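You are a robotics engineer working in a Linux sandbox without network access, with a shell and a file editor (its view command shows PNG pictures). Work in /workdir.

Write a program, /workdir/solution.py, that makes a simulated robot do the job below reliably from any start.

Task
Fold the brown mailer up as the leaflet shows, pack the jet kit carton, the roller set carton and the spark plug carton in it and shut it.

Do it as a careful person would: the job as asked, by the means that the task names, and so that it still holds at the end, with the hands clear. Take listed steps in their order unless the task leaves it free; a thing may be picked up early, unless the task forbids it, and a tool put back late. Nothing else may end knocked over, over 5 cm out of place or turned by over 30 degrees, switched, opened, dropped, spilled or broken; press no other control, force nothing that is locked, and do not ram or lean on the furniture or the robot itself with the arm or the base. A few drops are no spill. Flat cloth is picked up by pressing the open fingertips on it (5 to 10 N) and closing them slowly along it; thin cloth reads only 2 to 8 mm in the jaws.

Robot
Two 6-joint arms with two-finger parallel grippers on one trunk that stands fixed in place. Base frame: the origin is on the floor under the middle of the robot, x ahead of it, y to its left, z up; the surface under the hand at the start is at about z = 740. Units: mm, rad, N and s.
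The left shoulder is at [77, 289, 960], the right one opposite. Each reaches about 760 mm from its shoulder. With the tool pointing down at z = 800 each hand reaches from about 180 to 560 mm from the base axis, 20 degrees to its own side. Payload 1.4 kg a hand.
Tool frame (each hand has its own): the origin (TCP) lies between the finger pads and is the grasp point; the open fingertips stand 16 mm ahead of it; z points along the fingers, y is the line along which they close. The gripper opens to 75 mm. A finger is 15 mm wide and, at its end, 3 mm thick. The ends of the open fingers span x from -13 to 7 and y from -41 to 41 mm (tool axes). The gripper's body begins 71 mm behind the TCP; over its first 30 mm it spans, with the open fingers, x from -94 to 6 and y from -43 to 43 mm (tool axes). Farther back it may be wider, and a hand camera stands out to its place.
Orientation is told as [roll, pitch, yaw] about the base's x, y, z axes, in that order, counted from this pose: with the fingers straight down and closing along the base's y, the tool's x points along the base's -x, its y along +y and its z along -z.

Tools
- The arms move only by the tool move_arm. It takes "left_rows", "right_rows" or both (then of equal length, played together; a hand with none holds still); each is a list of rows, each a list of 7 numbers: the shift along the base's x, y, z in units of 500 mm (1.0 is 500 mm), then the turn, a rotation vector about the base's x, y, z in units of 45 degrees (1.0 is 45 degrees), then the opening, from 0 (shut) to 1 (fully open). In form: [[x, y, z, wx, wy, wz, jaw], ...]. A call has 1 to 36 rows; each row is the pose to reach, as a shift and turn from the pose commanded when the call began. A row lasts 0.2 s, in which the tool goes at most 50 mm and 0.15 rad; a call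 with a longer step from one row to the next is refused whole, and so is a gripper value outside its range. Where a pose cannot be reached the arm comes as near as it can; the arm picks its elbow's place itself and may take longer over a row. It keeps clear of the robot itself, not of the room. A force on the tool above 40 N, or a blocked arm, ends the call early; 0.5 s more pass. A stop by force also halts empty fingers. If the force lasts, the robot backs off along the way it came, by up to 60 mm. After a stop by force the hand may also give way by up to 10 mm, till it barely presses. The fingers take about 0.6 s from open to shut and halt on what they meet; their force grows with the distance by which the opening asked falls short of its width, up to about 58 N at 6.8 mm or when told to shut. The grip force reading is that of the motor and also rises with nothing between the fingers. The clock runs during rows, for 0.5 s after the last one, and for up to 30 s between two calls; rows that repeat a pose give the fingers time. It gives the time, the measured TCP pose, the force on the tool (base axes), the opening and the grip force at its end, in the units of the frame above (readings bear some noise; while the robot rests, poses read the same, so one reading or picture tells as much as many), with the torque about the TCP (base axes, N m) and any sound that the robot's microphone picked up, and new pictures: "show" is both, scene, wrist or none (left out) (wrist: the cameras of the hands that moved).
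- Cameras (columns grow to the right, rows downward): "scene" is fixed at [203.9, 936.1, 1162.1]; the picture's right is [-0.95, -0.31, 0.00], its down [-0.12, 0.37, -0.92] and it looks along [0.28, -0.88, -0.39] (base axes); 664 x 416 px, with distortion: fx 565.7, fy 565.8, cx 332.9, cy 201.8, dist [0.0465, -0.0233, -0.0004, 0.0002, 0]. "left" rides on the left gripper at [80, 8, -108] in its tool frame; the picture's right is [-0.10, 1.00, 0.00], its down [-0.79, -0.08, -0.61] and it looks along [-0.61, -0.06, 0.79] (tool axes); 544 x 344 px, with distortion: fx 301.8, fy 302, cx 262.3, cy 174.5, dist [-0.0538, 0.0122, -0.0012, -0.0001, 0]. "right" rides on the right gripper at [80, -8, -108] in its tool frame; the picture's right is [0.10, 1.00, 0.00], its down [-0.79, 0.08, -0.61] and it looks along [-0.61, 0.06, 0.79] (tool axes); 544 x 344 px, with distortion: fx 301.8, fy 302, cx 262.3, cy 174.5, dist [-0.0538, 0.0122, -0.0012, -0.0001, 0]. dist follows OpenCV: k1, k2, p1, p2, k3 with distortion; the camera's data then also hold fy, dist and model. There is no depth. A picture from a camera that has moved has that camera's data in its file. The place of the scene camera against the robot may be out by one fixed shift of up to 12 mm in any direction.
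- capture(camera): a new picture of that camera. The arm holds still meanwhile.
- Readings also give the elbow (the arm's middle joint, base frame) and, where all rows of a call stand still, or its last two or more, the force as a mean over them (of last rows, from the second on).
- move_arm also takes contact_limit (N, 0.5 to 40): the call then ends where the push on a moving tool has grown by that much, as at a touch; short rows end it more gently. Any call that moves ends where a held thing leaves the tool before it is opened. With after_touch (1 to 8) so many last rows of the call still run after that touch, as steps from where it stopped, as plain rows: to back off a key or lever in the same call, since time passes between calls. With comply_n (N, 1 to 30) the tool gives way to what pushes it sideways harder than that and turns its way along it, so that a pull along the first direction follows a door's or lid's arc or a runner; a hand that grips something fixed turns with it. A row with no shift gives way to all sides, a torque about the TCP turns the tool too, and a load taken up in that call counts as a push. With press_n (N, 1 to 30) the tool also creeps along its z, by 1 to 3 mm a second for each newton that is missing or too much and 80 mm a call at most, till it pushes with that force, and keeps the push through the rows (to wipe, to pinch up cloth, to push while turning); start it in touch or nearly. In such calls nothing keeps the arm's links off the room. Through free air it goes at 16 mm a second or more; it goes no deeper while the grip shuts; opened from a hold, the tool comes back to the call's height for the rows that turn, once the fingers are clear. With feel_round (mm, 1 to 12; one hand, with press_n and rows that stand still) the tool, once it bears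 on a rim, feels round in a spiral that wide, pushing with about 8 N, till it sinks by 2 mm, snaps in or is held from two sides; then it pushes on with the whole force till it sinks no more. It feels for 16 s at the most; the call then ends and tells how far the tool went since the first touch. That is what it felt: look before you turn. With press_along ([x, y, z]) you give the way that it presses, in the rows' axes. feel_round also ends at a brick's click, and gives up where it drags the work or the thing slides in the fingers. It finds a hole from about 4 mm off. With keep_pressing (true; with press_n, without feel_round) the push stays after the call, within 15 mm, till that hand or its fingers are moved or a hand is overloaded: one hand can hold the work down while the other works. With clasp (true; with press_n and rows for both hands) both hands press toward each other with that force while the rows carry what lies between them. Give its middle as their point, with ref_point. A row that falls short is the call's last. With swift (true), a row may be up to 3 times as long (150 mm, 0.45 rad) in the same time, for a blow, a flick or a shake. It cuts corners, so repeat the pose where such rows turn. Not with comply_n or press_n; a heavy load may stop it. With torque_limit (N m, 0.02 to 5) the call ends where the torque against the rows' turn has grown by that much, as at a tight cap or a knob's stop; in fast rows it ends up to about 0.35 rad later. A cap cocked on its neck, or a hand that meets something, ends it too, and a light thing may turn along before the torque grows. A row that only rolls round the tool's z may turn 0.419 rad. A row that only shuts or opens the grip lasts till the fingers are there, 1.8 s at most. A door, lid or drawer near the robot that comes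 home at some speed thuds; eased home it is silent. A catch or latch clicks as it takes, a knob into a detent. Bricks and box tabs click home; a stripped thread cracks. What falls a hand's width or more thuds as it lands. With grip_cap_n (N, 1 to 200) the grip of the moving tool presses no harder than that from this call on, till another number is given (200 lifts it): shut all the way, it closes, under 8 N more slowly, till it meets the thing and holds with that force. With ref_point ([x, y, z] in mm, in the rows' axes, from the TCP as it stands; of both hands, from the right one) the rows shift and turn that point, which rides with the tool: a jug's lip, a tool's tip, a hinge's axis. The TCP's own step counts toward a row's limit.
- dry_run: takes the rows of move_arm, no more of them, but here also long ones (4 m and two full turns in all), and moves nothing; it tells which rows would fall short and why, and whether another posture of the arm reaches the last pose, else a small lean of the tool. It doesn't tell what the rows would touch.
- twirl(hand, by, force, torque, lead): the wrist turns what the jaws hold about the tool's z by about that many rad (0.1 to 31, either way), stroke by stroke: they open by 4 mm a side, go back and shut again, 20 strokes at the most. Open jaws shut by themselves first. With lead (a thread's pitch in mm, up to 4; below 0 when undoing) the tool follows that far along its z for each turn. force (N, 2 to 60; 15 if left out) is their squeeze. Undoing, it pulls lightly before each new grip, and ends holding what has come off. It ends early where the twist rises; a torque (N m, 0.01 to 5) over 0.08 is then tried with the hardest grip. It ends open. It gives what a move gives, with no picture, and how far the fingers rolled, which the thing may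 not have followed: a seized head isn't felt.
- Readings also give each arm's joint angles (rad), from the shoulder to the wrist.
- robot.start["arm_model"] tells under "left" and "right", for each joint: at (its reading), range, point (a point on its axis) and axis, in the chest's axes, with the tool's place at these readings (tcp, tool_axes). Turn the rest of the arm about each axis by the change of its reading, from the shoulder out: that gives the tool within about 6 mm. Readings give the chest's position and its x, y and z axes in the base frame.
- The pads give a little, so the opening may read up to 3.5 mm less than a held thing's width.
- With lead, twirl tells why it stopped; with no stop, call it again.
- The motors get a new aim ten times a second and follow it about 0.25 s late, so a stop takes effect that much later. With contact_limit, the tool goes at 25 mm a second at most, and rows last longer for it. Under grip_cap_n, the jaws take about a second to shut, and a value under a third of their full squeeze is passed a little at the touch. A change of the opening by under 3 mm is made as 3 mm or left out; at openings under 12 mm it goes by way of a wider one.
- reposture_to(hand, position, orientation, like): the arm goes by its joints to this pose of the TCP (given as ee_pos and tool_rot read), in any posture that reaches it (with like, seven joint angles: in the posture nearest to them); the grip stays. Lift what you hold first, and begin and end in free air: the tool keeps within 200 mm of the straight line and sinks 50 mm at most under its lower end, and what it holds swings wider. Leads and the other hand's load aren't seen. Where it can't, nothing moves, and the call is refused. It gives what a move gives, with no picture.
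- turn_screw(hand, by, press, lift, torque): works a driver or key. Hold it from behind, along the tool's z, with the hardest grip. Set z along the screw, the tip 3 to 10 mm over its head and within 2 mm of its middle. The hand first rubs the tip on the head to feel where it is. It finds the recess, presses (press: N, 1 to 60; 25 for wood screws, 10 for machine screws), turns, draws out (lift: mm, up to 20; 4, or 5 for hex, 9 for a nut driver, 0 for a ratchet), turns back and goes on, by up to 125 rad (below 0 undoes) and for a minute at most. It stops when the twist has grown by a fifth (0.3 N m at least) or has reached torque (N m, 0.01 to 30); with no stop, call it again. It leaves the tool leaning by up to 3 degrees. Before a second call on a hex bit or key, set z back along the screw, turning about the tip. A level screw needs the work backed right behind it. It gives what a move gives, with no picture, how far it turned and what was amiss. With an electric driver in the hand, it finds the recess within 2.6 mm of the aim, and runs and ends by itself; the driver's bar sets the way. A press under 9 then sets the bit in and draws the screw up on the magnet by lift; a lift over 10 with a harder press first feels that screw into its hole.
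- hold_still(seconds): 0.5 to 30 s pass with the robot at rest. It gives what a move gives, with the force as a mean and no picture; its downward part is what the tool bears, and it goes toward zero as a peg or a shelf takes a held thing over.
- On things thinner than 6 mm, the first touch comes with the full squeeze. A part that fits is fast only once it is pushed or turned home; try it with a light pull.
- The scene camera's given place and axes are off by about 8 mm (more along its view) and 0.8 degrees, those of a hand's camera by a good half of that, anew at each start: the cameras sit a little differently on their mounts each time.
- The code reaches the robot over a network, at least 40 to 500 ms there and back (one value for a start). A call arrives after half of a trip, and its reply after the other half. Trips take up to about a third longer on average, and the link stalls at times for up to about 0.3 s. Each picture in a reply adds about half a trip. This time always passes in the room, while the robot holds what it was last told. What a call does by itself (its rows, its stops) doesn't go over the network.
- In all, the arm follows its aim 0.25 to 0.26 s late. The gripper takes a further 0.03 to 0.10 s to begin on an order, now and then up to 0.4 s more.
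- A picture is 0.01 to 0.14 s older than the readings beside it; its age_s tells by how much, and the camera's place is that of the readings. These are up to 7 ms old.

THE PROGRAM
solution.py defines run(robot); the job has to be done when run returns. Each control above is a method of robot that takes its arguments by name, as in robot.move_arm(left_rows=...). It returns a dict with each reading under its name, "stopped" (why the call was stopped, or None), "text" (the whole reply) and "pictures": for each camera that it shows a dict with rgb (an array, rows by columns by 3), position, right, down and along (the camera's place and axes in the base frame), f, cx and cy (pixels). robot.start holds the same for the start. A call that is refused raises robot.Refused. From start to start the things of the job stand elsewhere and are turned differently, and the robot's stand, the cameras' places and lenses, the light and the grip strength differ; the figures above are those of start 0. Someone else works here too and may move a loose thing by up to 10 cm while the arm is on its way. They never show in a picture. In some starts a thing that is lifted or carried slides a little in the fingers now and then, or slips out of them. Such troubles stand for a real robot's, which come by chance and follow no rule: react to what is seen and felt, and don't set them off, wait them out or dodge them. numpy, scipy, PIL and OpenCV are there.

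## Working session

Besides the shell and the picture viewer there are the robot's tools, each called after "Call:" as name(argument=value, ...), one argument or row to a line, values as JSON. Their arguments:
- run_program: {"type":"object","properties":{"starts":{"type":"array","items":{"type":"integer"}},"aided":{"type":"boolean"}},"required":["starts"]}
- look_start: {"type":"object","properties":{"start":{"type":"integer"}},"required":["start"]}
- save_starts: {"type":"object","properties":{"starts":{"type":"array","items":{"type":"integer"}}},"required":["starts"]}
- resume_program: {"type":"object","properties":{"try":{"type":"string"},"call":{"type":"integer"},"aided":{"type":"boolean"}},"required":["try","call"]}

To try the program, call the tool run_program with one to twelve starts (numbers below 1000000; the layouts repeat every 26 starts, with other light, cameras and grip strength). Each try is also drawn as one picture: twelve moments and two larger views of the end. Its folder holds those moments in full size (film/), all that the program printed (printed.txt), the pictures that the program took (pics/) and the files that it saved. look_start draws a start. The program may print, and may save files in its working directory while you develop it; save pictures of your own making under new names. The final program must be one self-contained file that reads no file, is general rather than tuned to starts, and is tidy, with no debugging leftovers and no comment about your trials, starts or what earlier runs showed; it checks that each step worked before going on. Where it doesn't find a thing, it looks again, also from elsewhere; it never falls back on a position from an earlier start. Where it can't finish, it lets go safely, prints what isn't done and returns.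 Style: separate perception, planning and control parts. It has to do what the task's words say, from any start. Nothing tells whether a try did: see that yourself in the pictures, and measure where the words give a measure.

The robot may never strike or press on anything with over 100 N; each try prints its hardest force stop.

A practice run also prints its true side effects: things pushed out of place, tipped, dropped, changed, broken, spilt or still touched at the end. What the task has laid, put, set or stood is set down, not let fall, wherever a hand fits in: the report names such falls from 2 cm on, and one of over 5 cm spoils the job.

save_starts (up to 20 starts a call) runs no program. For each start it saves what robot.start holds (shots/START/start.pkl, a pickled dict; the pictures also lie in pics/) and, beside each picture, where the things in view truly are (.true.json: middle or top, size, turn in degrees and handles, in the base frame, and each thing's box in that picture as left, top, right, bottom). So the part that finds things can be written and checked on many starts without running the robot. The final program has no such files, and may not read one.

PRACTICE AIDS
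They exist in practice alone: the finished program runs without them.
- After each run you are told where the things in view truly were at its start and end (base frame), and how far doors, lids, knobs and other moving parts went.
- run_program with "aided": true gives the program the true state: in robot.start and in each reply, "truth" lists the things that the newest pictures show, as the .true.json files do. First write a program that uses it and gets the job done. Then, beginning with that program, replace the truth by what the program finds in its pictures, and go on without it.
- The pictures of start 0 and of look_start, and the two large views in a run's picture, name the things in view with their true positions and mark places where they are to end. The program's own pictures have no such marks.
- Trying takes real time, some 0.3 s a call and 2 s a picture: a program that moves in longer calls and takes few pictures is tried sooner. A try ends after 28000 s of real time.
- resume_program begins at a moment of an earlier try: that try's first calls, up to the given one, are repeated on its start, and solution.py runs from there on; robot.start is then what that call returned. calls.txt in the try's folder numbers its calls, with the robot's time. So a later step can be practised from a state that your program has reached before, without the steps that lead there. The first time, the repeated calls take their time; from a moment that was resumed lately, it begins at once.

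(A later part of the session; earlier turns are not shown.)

```bash
cd /workdir && ls && wc -l src/*.py
```

```text
__pycache__
build.py
cal.py
det.py
dev.py
ed.py
ev.py
film.py
g1.py
g2.py
g3.py
g4.py
geo.py
harness.py
jumps.py
main.py
mock.py
mockall.sh
mv.py
ov.py
ov.sh
pics
pk.py
plot.py
runs
shots
solution.py
src
start0
steps.py
t1.py
t10.py
t11.py
t12.py
t13.py
t14.py
t15.py
t16.py
t17.py
t18.py
t19.py
t2.py
t20.py
t21.py
t22.py
t23.py
t3.py
t4.py
t5.py
t6.py
t7.py
t8.py
t9.py
tab.py
tmp
tools.py
vis.py
vw.py
x.py
   114 src/10_head.py
   198 src/20_arm.py
   100 src/25_things.py
   215 src/30_view.py
   187 src/35_table.py
   210 src/40_fit.py
   237 src/50_plan.py
   243 src/60_control.py
   178 src/70_look.py
   345 src/80_walls.py
   259 src/85_pack.py
   162 src/90_job.py
  2448 total
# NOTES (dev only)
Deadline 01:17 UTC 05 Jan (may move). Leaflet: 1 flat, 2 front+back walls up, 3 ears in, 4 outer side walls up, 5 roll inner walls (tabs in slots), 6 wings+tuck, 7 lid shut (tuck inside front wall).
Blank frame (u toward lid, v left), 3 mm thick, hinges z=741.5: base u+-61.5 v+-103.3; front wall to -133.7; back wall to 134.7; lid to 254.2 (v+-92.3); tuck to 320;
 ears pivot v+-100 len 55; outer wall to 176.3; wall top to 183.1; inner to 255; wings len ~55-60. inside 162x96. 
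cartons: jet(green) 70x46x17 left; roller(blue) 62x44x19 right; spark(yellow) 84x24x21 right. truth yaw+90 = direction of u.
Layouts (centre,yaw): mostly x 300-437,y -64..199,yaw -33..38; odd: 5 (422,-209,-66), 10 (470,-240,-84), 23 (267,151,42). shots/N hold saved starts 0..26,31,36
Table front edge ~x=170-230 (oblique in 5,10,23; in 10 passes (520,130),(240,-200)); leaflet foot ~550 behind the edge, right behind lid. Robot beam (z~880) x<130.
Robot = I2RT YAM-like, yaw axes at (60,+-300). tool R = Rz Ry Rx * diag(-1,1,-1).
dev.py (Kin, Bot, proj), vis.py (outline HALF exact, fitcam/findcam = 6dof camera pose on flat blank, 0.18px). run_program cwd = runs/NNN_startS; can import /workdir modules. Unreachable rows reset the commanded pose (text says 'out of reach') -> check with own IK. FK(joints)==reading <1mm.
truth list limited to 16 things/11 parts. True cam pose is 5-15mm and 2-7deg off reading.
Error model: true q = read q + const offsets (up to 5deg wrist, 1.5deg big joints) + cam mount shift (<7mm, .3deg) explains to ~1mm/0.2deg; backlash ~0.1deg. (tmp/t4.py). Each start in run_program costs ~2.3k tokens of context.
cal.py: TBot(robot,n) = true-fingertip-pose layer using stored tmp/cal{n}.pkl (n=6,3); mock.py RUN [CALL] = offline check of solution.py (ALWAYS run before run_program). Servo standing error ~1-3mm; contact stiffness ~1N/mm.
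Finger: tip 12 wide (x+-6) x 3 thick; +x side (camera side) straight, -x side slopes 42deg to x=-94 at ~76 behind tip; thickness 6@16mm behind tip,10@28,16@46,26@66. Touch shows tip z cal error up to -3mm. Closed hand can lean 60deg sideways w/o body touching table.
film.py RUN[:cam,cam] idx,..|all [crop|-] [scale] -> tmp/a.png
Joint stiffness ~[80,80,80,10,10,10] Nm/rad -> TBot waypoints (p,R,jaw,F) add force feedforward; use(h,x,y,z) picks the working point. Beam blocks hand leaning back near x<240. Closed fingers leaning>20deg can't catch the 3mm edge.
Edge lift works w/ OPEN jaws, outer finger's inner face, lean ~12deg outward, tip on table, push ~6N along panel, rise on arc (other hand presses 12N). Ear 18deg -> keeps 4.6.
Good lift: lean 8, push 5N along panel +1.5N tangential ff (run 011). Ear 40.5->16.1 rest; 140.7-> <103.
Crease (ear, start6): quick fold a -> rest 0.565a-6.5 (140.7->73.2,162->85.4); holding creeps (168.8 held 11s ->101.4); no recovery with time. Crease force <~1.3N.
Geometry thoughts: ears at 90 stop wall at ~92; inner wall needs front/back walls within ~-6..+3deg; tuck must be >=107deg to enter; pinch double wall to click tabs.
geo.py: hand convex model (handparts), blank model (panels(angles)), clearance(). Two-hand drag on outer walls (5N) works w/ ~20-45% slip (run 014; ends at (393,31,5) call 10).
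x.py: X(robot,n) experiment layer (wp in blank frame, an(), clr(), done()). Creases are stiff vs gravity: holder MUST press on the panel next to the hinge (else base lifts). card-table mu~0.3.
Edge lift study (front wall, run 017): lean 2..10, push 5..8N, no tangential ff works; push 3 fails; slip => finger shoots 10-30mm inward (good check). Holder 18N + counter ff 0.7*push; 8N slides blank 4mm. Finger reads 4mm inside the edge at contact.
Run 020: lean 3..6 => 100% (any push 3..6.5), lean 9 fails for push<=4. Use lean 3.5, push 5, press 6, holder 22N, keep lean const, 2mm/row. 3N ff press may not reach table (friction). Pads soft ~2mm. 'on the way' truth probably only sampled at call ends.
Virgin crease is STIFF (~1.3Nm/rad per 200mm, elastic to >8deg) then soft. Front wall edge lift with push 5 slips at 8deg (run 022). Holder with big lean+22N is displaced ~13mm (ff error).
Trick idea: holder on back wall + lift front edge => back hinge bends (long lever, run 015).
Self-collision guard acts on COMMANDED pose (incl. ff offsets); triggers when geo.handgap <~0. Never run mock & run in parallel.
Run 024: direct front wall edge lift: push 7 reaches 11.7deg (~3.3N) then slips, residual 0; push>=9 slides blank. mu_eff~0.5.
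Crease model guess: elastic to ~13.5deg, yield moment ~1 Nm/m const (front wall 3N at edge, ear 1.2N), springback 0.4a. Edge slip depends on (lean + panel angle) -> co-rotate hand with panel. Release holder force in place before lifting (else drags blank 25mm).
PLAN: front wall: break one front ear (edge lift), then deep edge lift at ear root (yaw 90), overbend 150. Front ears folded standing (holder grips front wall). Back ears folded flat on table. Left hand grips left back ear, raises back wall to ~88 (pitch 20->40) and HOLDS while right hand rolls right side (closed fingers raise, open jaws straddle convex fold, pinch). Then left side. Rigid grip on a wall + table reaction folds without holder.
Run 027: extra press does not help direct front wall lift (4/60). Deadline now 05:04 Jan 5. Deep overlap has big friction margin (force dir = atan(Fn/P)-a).
Run 029: single-finger holder has no torsion capacity: push must point AT the holder, else blank turns. Real push = nominal - ~2.5N joint friction. mock.py now takes real call numbers.
```

```bash
cd /workdir && cat src/80_walls.py
```

```text
FRONT, RIGHT = vec(-1, 0, 0), vec(0, -1, 0)


def flap_axes(outward, yaw, lean, pitch=0.0):
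    """Tool axes with the wrist leaning outward, and by pitch toward the hand's camera."""
    return rot(np.cross(UP, outward) * np.radians(lean)) @ rot_z(yaw) @ DOWNWARD @ rot_y(-pitch)


def on_flap(pivot, outward, radius, angle, behind=0.0):
    """A point on a flap that hinges on the table, the way along the flap, and the way in which it folds."""
    along, folding = outward * cosd(angle) + UP * sind(angle), UP * cosd(angle) - outward * sind(angle)
    return vec(*pivot, CARD / 2) + radius * along - behind * folding, along, folding


class Skill:
    """What all skills share: the robot's motion, what has been seen, and ways to hold the mailer."""

    def __init__(self, motion, scout):
        self.motion, self.scout, self.world = motion, scout, motion.world

    @property
    def angle(self):
        return self.world.mailer.angle

    def near_side(self):
        return "left" if self.world.mailer.pose[1] > 0 else "right"

    def stance(self, worker):
        return Stance(self.motion, self.world.mailer.pose, worker)

    @staticmethod
    def press(stance, spot, force):
        stance.move(hold=[spot.shifted(0, 0, 25)])
        stance.move(hold=[spot, spot.pushing(0, 0, -force)], step=6)

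    @staticmethod
    def unpress(stance, spot):
        stance.move(hold=[spot])
        stance.move(hold=[spot.shifted(0, 0, 30), spot.shifted(0, 10, 120)])

    def slide_box(self, name, end):
        """Slides the mailer to a pose with the hand that grips it."""
        if np.allclose(end, self.world.mailer.pose):
            return
        grip = self.stance(name).from_base(self.motion.hands[name].goal)
        self.motion.move({name: [Stance(self.motion, pose, name).to_base(grip.relaxed())
                                 for pose in np.linspace(self.world.mailer.pose, end, 6)]}, step=8)
        self.world.mailer.pose = end
        self.stance(name).move([grip.relaxed(), grip])


class WallFolder(Skill):
    """Turns the flat blank into an open box."""

    LEVER_V = -72

    def slide_blank(self, target):
        """Drags the flat blank toward a pose with one fingertip of either hand."""
        motion, start = self.motion, self.world.mailer.pose
        for share in (1, 0.6, 0.3, 0.15):
            end = start + share * (target - start)
            spots = drag_spots(motion.arms, self.world, start, end)
            if spots:
                break
        else:
            raise Trouble("the blank lies out of reach")
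        paths = {}
        for name, spot in spots.items():
            motion.hands[name].use(FINGERTIP)
            track = np.array([place(pose, spot) for pose in np.linspace(start, end, 9)])
            paths[name] = [Way(point, easy_axes(motion.arms[name], point), 0, 2.2 * heading - 5 * UP)
                           for point, heading in zip(track, unit(np.gradient(track, axis=0)))]
        firsts = {name: path[0].relaxed() for name, path in paths.items()}
        motion.reach({name: way.shifted(0, 0, 60) for name, way in firsts.items()})
        motion.move({name: [way.shifted(0, 0, 10), way, way.pushing(0, 0, -5)] for name, way in firsts.items()}, 12)
        motion.sweep(paths)
        lasts = {name: motion.where(name).opened(0) for name in HANDS}
        motion.move({name: [way.pushing(0, 0, -5), way, way.shifted(0, 0, 80)] for name, way in lasts.items()})
        self.world.mailer.pose = end

    def start_front_wall(self):
        """Levers the front of the blank off the table, slips a finger under it and swings the wall up."""
        stance, v = self.stance(self.near_side()), self.LEVER_V
        stance.work_with(FULL_GAP / 2)
        anchor = Way(vec(92, -10, 2), hand_axes(-25, 0, 38), 0)

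        def finger(u, z, lean, push=(0, 0, 0)):
            return Way(vec(u, v, z), flap_axes(FRONT, 90, lean), FULL_GAP, push)

        def lever(lean, follow, depth, top, push):
            def edge(angle):
                at = on_flap((61.5, v), FRONT, 191, angle + 0.3 * depth, 2.5)[0]
                slope = angle + min(angle / 2, 7)
                return finger(at[0], at[2] - depth, lean + follow * slope, push * vec(cosd(slope), 0, -sind(slope)))

            stance.move([finger(-143, 30, lean), finger(-141, 9, lean)])
            stance.move([finger(-139, -1, lean, (0, 0, -6))], step=8)
            stance.move([finger(-131, -1, lean, (push, 0, -6))] * 2 + [edge(0)] * 3,
                        [anchor.pushing(3 - push, 0, -20)], step=4)
            stance.move([edge(angle) for angle in range(top + 1)], step=4)
            self.motion.pause(4)
            low = edge(0.3 * top).relaxed()
            stance.move([edge(angle) for angle in np.arange(top, 0.65 * top, -2)]
                        + [low, finger(low.at[0] - 22, low.at[2], lean)], step=8)
            stance.move(hold=[anchor.pushing(0, 0, -20)])

        stance.reach(finger(-150, 60, 4).shifted(0, -30, 0), anchor.shifted(0, 20, 90))
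        self.press(stance, anchor, 20)
        if self.angle["back wall"] < 3:
            lever(lean=3.5, follow=-0.4, depth=0, top=23, push=6.0)
        if self.angle["back wall"] < 9:
            lever(lean=15, follow=0.25, depth=7, top=44, push=4.5)
        stance.move([finger(-138, 24, 13), finger(-128, 9, 16), finger(-110, 4, 25),
                     finger(-110, -1, 25, (1, 0, -4))], step=10)
        anchor, before = Way(vec(28, 20, 2), hand_axes(-20, 5, 34), 0), anchor
        stance.move(hold=[before, before.shifted(0, 0, 45), anchor.shifted(0, 0, 45)], step=15)
        self.press(stance, anchor, 22)
        stance.move([self.behind_front_wall(angle, FULL_GAP) for angle in range(25, 91, 5)], step=8)
        stance.move([finger(-130, 45, 18), finger(-130, 100, 18)], step=15)
        self.unpress(stance, anchor)

    def behind_front_wall(self, angle, gap):
        lean = np.interp(angle, [110, 130], [25, 20])
        axes = flap_axes(FRONT, 90, lean)
        at, along, folding = on_flap((-61.5, self.LEVER_V), FRONT, 72, angle, CARD / 2)
        return Way(at + 17 * (axes[:, 2] if angle < 90 - lean else -along), axes, gap,
                   4 * folding - along * np.interp(angle, [30, 70], [3, 0]))

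    def crease_front_wall(self, top):
        """Bends the front wall far enough over for it to spring back upright."""
        stance = self.stance(self.near_side())
        stance.work_with(-3)
        anchor = Way(vec(28, 20, 2), hand_axes(-20, 5, 34), 0)
        ready = Way(vec(-125, self.LEVER_V, 35), flap_axes(FRONT, 90, 12), 0)
        stance.reach(ready.shifted(0, 0, 70), anchor.shifted(0, 10, 100))
        self.press(stance, anchor, 22)
        stance.move([ready], step=20)
        stance.move([self.behind_front_wall(angle, 0) for angle in np.linspace(55, top, 20)], step=8)
        end = self.behind_front_wall(top, 0)
        stance.move([end.pushing(*np.interp(top, [125, 148, 160], [5, 16, 23]) * unit(unit(end.push) - UP))] * 3)
        self.motion.pause(7)
        back = [self.behind_front_wall(angle, 0).relaxed() for angle in np.linspace(top - 8, 70, 4)]
        stance.move(back + [back[-1].shifted(-10, 0, 60)], step=10)
        self.unpress(stance, anchor)

    def crease_back_ear(self, side, top):
        """Folds a back ear over with one open finger while its wall is still low."""
        stance, u = self.stance(side), 103
        stance.work_with(-FULL_GAP / 2)
        anchor = Way(vec(-15, 35, 2), hand_axes(-30, -5, 32), 0)
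        rise = UP * (u - 61.5) * np.tan(np.radians(self.angle["back wall"]))

        def finger(at, lean=30, push=(0, 0, 0)):
            return Way(vec(*at), rot_y(-14) @ flap_axes(RIGHT, 0, lean), FULL_GAP, push)

        def behind(angle):
            lean = np.interp(angle, [0, 60, 90, 150], [30, 40, 40, 20])
            at, along, folding = on_flap((u, -100), RIGHT, 56, angle, CARD / 2)
            way = finger(at + rise * np.interp(angle, [90, 150], [1.2, 0.5]), lean,
                         1.5 * folding - along * np.interp(angle, [20, 60], [3.5, 0]))
            overlap = np.interp(angle, [0, 50], [6, 13])
            return way.backed(-overlap) if angle < 90 - lean else way.shifted(*-overlap * along)

        stance.reach(finger((u - 30, -190, 100)), anchor.shifted(10, 0, 125))
        stance.move([finger((u, -172, 12))], [anchor.shifted(8, 0, 40)])
        self.press(stance, anchor, 18)
        stance.move([finger((u, -166, 0), push=(0, 0, -4))], step=6)
        stance.move([finger((u, -152, 0), push=(0, 3.5, -3))] * 2, step=4)
        for first, last in ((0, 50), (50, 120), (120, top)):
            stance.move([behind(angle) for angle in np.linspace(first, last, 12)], step=8)
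        self.motion.pause(7)
        back = [behind(angle).relaxed() for angle in np.linspace(top, 70, 8)]
        stance.move(back + [finger(back[-1].at + vec(-20, -15, 60))], step=10)
        self.unpress(stance, anchor)

    def crease_front_ear(self, side, top):
        """Swings a front ear round the end of its standing wall, which the other hand grips."""
        stance = self.stance(side)

        def on_wall(tilt, angle, gap=0, radius=50):
            at = on_flap((-61.5, 62 + 0.4 * (radius - 50)), FRONT, radius, angle)[0]
            return Way(REAR + rot_y(tilt) @ (at - REAR), rot_y(tilt + angle - 90) @ hand_axes(-90, 0, 22), gap)

        def behind(angle, distance=4.5):
            along, folding = vec(sind(angle), -cosd(angle), 0), vec(cosd(angle), sind(angle), 0)
            return Way(vec(-64, -100, 35) + 43 * along - distance * folding,
                       flap_axes(-folding, max(angle - 90, -70), 18), 0, 1.5 * folding)

        tilt, wall = self.world.mailer.tilt, self.angle["front wall"]
        ready = behind(0, 35).relaxed()
        stance.reach(ready.shifted(0, 0, 100), on_wall(tilt, wall, 38, 115))
        stance.move([ready], [on_wall(tilt, wall, 38)], step=20)
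        stance.move(hold=[on_wall(tilt, wall)] * 4 + [on_wall(0, 85), on_wall(0, 85).pushing(0, 0, -8)], step=8)
        lifted = [stance.to_base(way) for way in [on_wall(0, 88), on_wall(tilt, 90)] + [on_wall(tilt, 88, 38)] * 3
                  + [on_wall(tilt, 88, 38, 115)]]
        stance.follow_holder()
        stance.sweep([behind(angle) for angle in np.linspace(0, top, 20)], stride=4, limit=4)
        self.motion.pause(7)
        back = [behind(angle).relaxed() for angle in np.linspace(top, 60, 8)]
        stance.move(back, step=10)
        stance.move([back[-1].shifted(0, 0, 100)])
        self.motion.move({stance.holder: lifted}, step=15)

    def turn_back_wall(self):
        """Grips the left back ear and turns the back wall up as far as the wrist allows; keeps the grip."""
        stance = self.stance("left")
        start = self.angle["back wall"]

        def on_ear(angle, gap=0):
            at = on_flap((61.5, -100), -FRONT, 46, angle, -28)[0]
            return Way(at, hand_axes(0, start - angle - 3), gap)

        ready = on_ear(start, 38)
        stance.reach(Way(ready.at + vec(-25, 0, 75), hand_axes(0, -20), 38))
        stance.move([ready.shifted(0, 0, 40), ready], step=15)
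        stance.move([on_ear(start)] * 5)
        if not 0.5 < self.motion.opening("left") < 6:
            print("ear grip", self.motion.opening("left"))
        end = min(start + 63, 90)
        stance.move([on_ear(angle).pushing(0, 0, -8) for angle in np.linspace(start, end, 16)]
                    + [on_ear(end).pushing(0, 0, -12)])
        return end

    def trim_back_wall(self, change, force=12):
        """Turns the gripped back wall on, or back."""
        stance = self.stance("left")
        grip = stance.from_base(self.motion.hands["left"].goal)
        turns = [rot_y(-angle) for angle in np.linspace(0, change, 2 + int(abs(change) / 4))]
        stance.move([Way(REAR + turn @ (grip.at - REAR), turn @ grip.axes, 0, (0, 0, -force)) for turn in turns])

    def let_go(self, name, away=(-10, 0, 90)):
        stance = self.stance(name)
        grip = stance.from_base(self.motion.hands[name].goal).relaxed()
        stance.move([grip] * 2 + [grip.opened(32)] * 4 + [grip.opened(32).shifted(*away)], step=25)

    def raise_back_wall(self):
        """Leaves the left hand holding the back wall upright."""
        weight = Way(vec(-25, 160, 2), hand_axes(0, 0, 25), 0)
        for _ in range(4):
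            stance = self.stance("left")
            stance.reach(hold=weight.shifted(0, 10, 110))
            self.press(stance, weight, 6)
            for _ in range(3):
                self.scout.look(("tilt", "back wall"), hands=("left",))
                end = self.turn_back_wall()
                if end > 86:
                    break
                self.motion.pause(5)
                self.trim_back_wall(-25, force=3)
                self.let_go("left", (-30, 0, 70))
            self.unpress(stance, weight)
            self.angle["back wall"] = end
            self.slide_box("left", roomy_pose(self.world.mailer.pose))
            for _ in range(3):
                self.scout.look(("back wall",), hands=("right",))
                miss = 87.5 - self.angle["back wall"]
                if abs(miss) < 2.5:
                    return
                if abs(miss) > 12:
                    break
                self.trim_back_wall(miss)
            self.let_go("left")
            self.scout.look(("tilt", "back wall"))
        raise Trouble("the back wall does not come up")

    def grip_side_wall(self, side):
        stance = self.stance(side)
        grip = Way(vec(-8, -100, 35), flap_axes(RIGHT, 0, 0, 25), 38)
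        stance.reach(grip.shifted(-25, -5, 95))
        stance.move([grip], step=20)
        stance.move([grip.opened(0)] * 4 + [grip.opened(0).pushing(0, 0, -6)])

    def start_side_wall(self, side):
        """Rolls the box a little with the holding hand, slips a finger under the side flap and lifts it."""
        stance, u = self.stance(side), -8
        stance.work_with(-FULL_GAP / 2)
        grip, edge = stance.from_base(self.motion.hands[stance.holder].goal), vec(0, 104, 0)

        def rolled(angle, force):
            return Way(edge + rot_x(-angle) @ (grip.at - edge), rot_x(-angle) @ grip.axes, 0, (0, 0, -force))

        def under(angle):
            at, along, folding = on_flap((u, -103.3), RIGHT, 148, angle, CARD / 2)
            way = Way(at, flap_axes(RIGHT, 0, 36, 12), FULL_GAP, folding - along)
            return way.backed(-18)

        outside = under(0)._replace(at=vec(u, -268, 4)).relaxed()
        stance.reach(outside.shifted(0, 0, 90))
        stance.move([outside], step=25)
        stance.move(hold=[rolled(angle, 6) for angle in (0, 2, 4, 6, 8)])
        stance.move([outside.shifted(0, 32, 0)], step=8)
        stance.move(hold=[rolled(4, 6), rolled(0, 6), rolled(0, 12)], step=8)
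        stance.move([under(angle) for angle in range(8, 57, 4)], step=10)
        self.motion.pause(2)
        back = [under(angle).relaxed() for angle in (45, 35, 25)]
        stance.move(back + [back[-1].shifted(0, -35, -5), back[-1].shifted(0, -45, 90)], step=15)

    def roll_side_wall(self, side, creased):
        """Raises the outer wall, leads the inner wall over the ears and tells whether its tabs clicked home."""
        stance, u = self.stance(side), -8

        def rising(angle):
            at, _, folding = on_flap((u, -103.3), RIGHT, np.interp(angle, [0, 50], [138, 128]), angle,
                                     np.interp(angle, [0, 50], [0, 4]))
            return Way(at, flap_axes(RIGHT, 0, np.interp(angle, [10, 35], [42, 50]), 25), 0, folding)

        def over(angle):
            folding = vec(0, cosd(angle), -sind(angle))
            at = (vec(u, -101.5, 75) + 50 * vec(0, sind(angle), cosd(angle))
                  - folding * np.interp(angle, [0, 90, 135], [5, 2, 0]))
            axes = flap_axes(RIGHT, 0, np.interp(angle, [0, 30, 90, 135], [50, 50, 30, 0]), 25)
            gap = np.interp(angle, [0, 30, 60, 90, 135], [0, 45, 68, 64, 40])
            return Way(at - axes[:, 1] * gap / 2, axes, gap, folding * np.interp(angle, [90, 135], [2, 0]))

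        def astride(z, gap, lean=0):
            v = -104.8 + max(gap, 14) / 2 - (75 - z) * sind(lean) * gap / 36
            return Way(vec(u, v, z), flap_axes(RIGHT, 0, -lean, 25), gap)

        def curled(angle):
            way = Way(on_flap((u, -103.3), RIGHT, 55, angle, CARD / 2)[0], flap_axes(RIGHT, 0, 50, 25), FULL_GAP)
            return way.shifted(*way.axes[:, 1] * FULL_GAP / 2)

        if creased:
            path = [curled(angle) for angle in range(35, 91, 5)] + [over(angle) for angle in np.linspace(90, 135, 7)]
        else:
            path = [rising(angle) for angle in range(10, 91, 5)] + [over(angle) for angle in np.linspace(0, 135, 19)]
        ready = path[0].relaxed().shifted(0, -50 if creased else -12, 0)
        stance.reach(ready.shifted(0, 0, 110))
        stance.move([ready], step=25)
        stance.move(path, step=12)
        stance.move([astride(30, 36), astride(10, 36, 5)], step=6)
        self.motion.sounds = ""
        for gap in (28, 20, 14):
            stance.move([astride(12, gap + 4, 5), astride(12, gap, 5)])
        for squeeze, lean in ((12, 4), (12, 7), (25, 1), (25, 4)):
            # The tabs ride on the base until they are over their slots; a light, sliding grip draws them in.
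            if "click" not in self.motion.sounds:
                stance.move([astride(16, 0, lean)] * 6, grip_cap_n=squeeze)
                stance.move([astride(16, 0, lean)] * 2 + [astride(9, 0, lean).pushing(0, -1.5, -12)] * 2, grip_cap_n=5)
                stance.move([astride(9, 14, lean).pushing(0, -1.5, -3)] * 3)
        free = astride(14, 0).shifted(0, -2, 0).opened(30)
        stance.move([free] * 3 + [free.shifted(-22, 0, 110)], grip_cap_n=200)
        return "click" in self.motion.sounds
```

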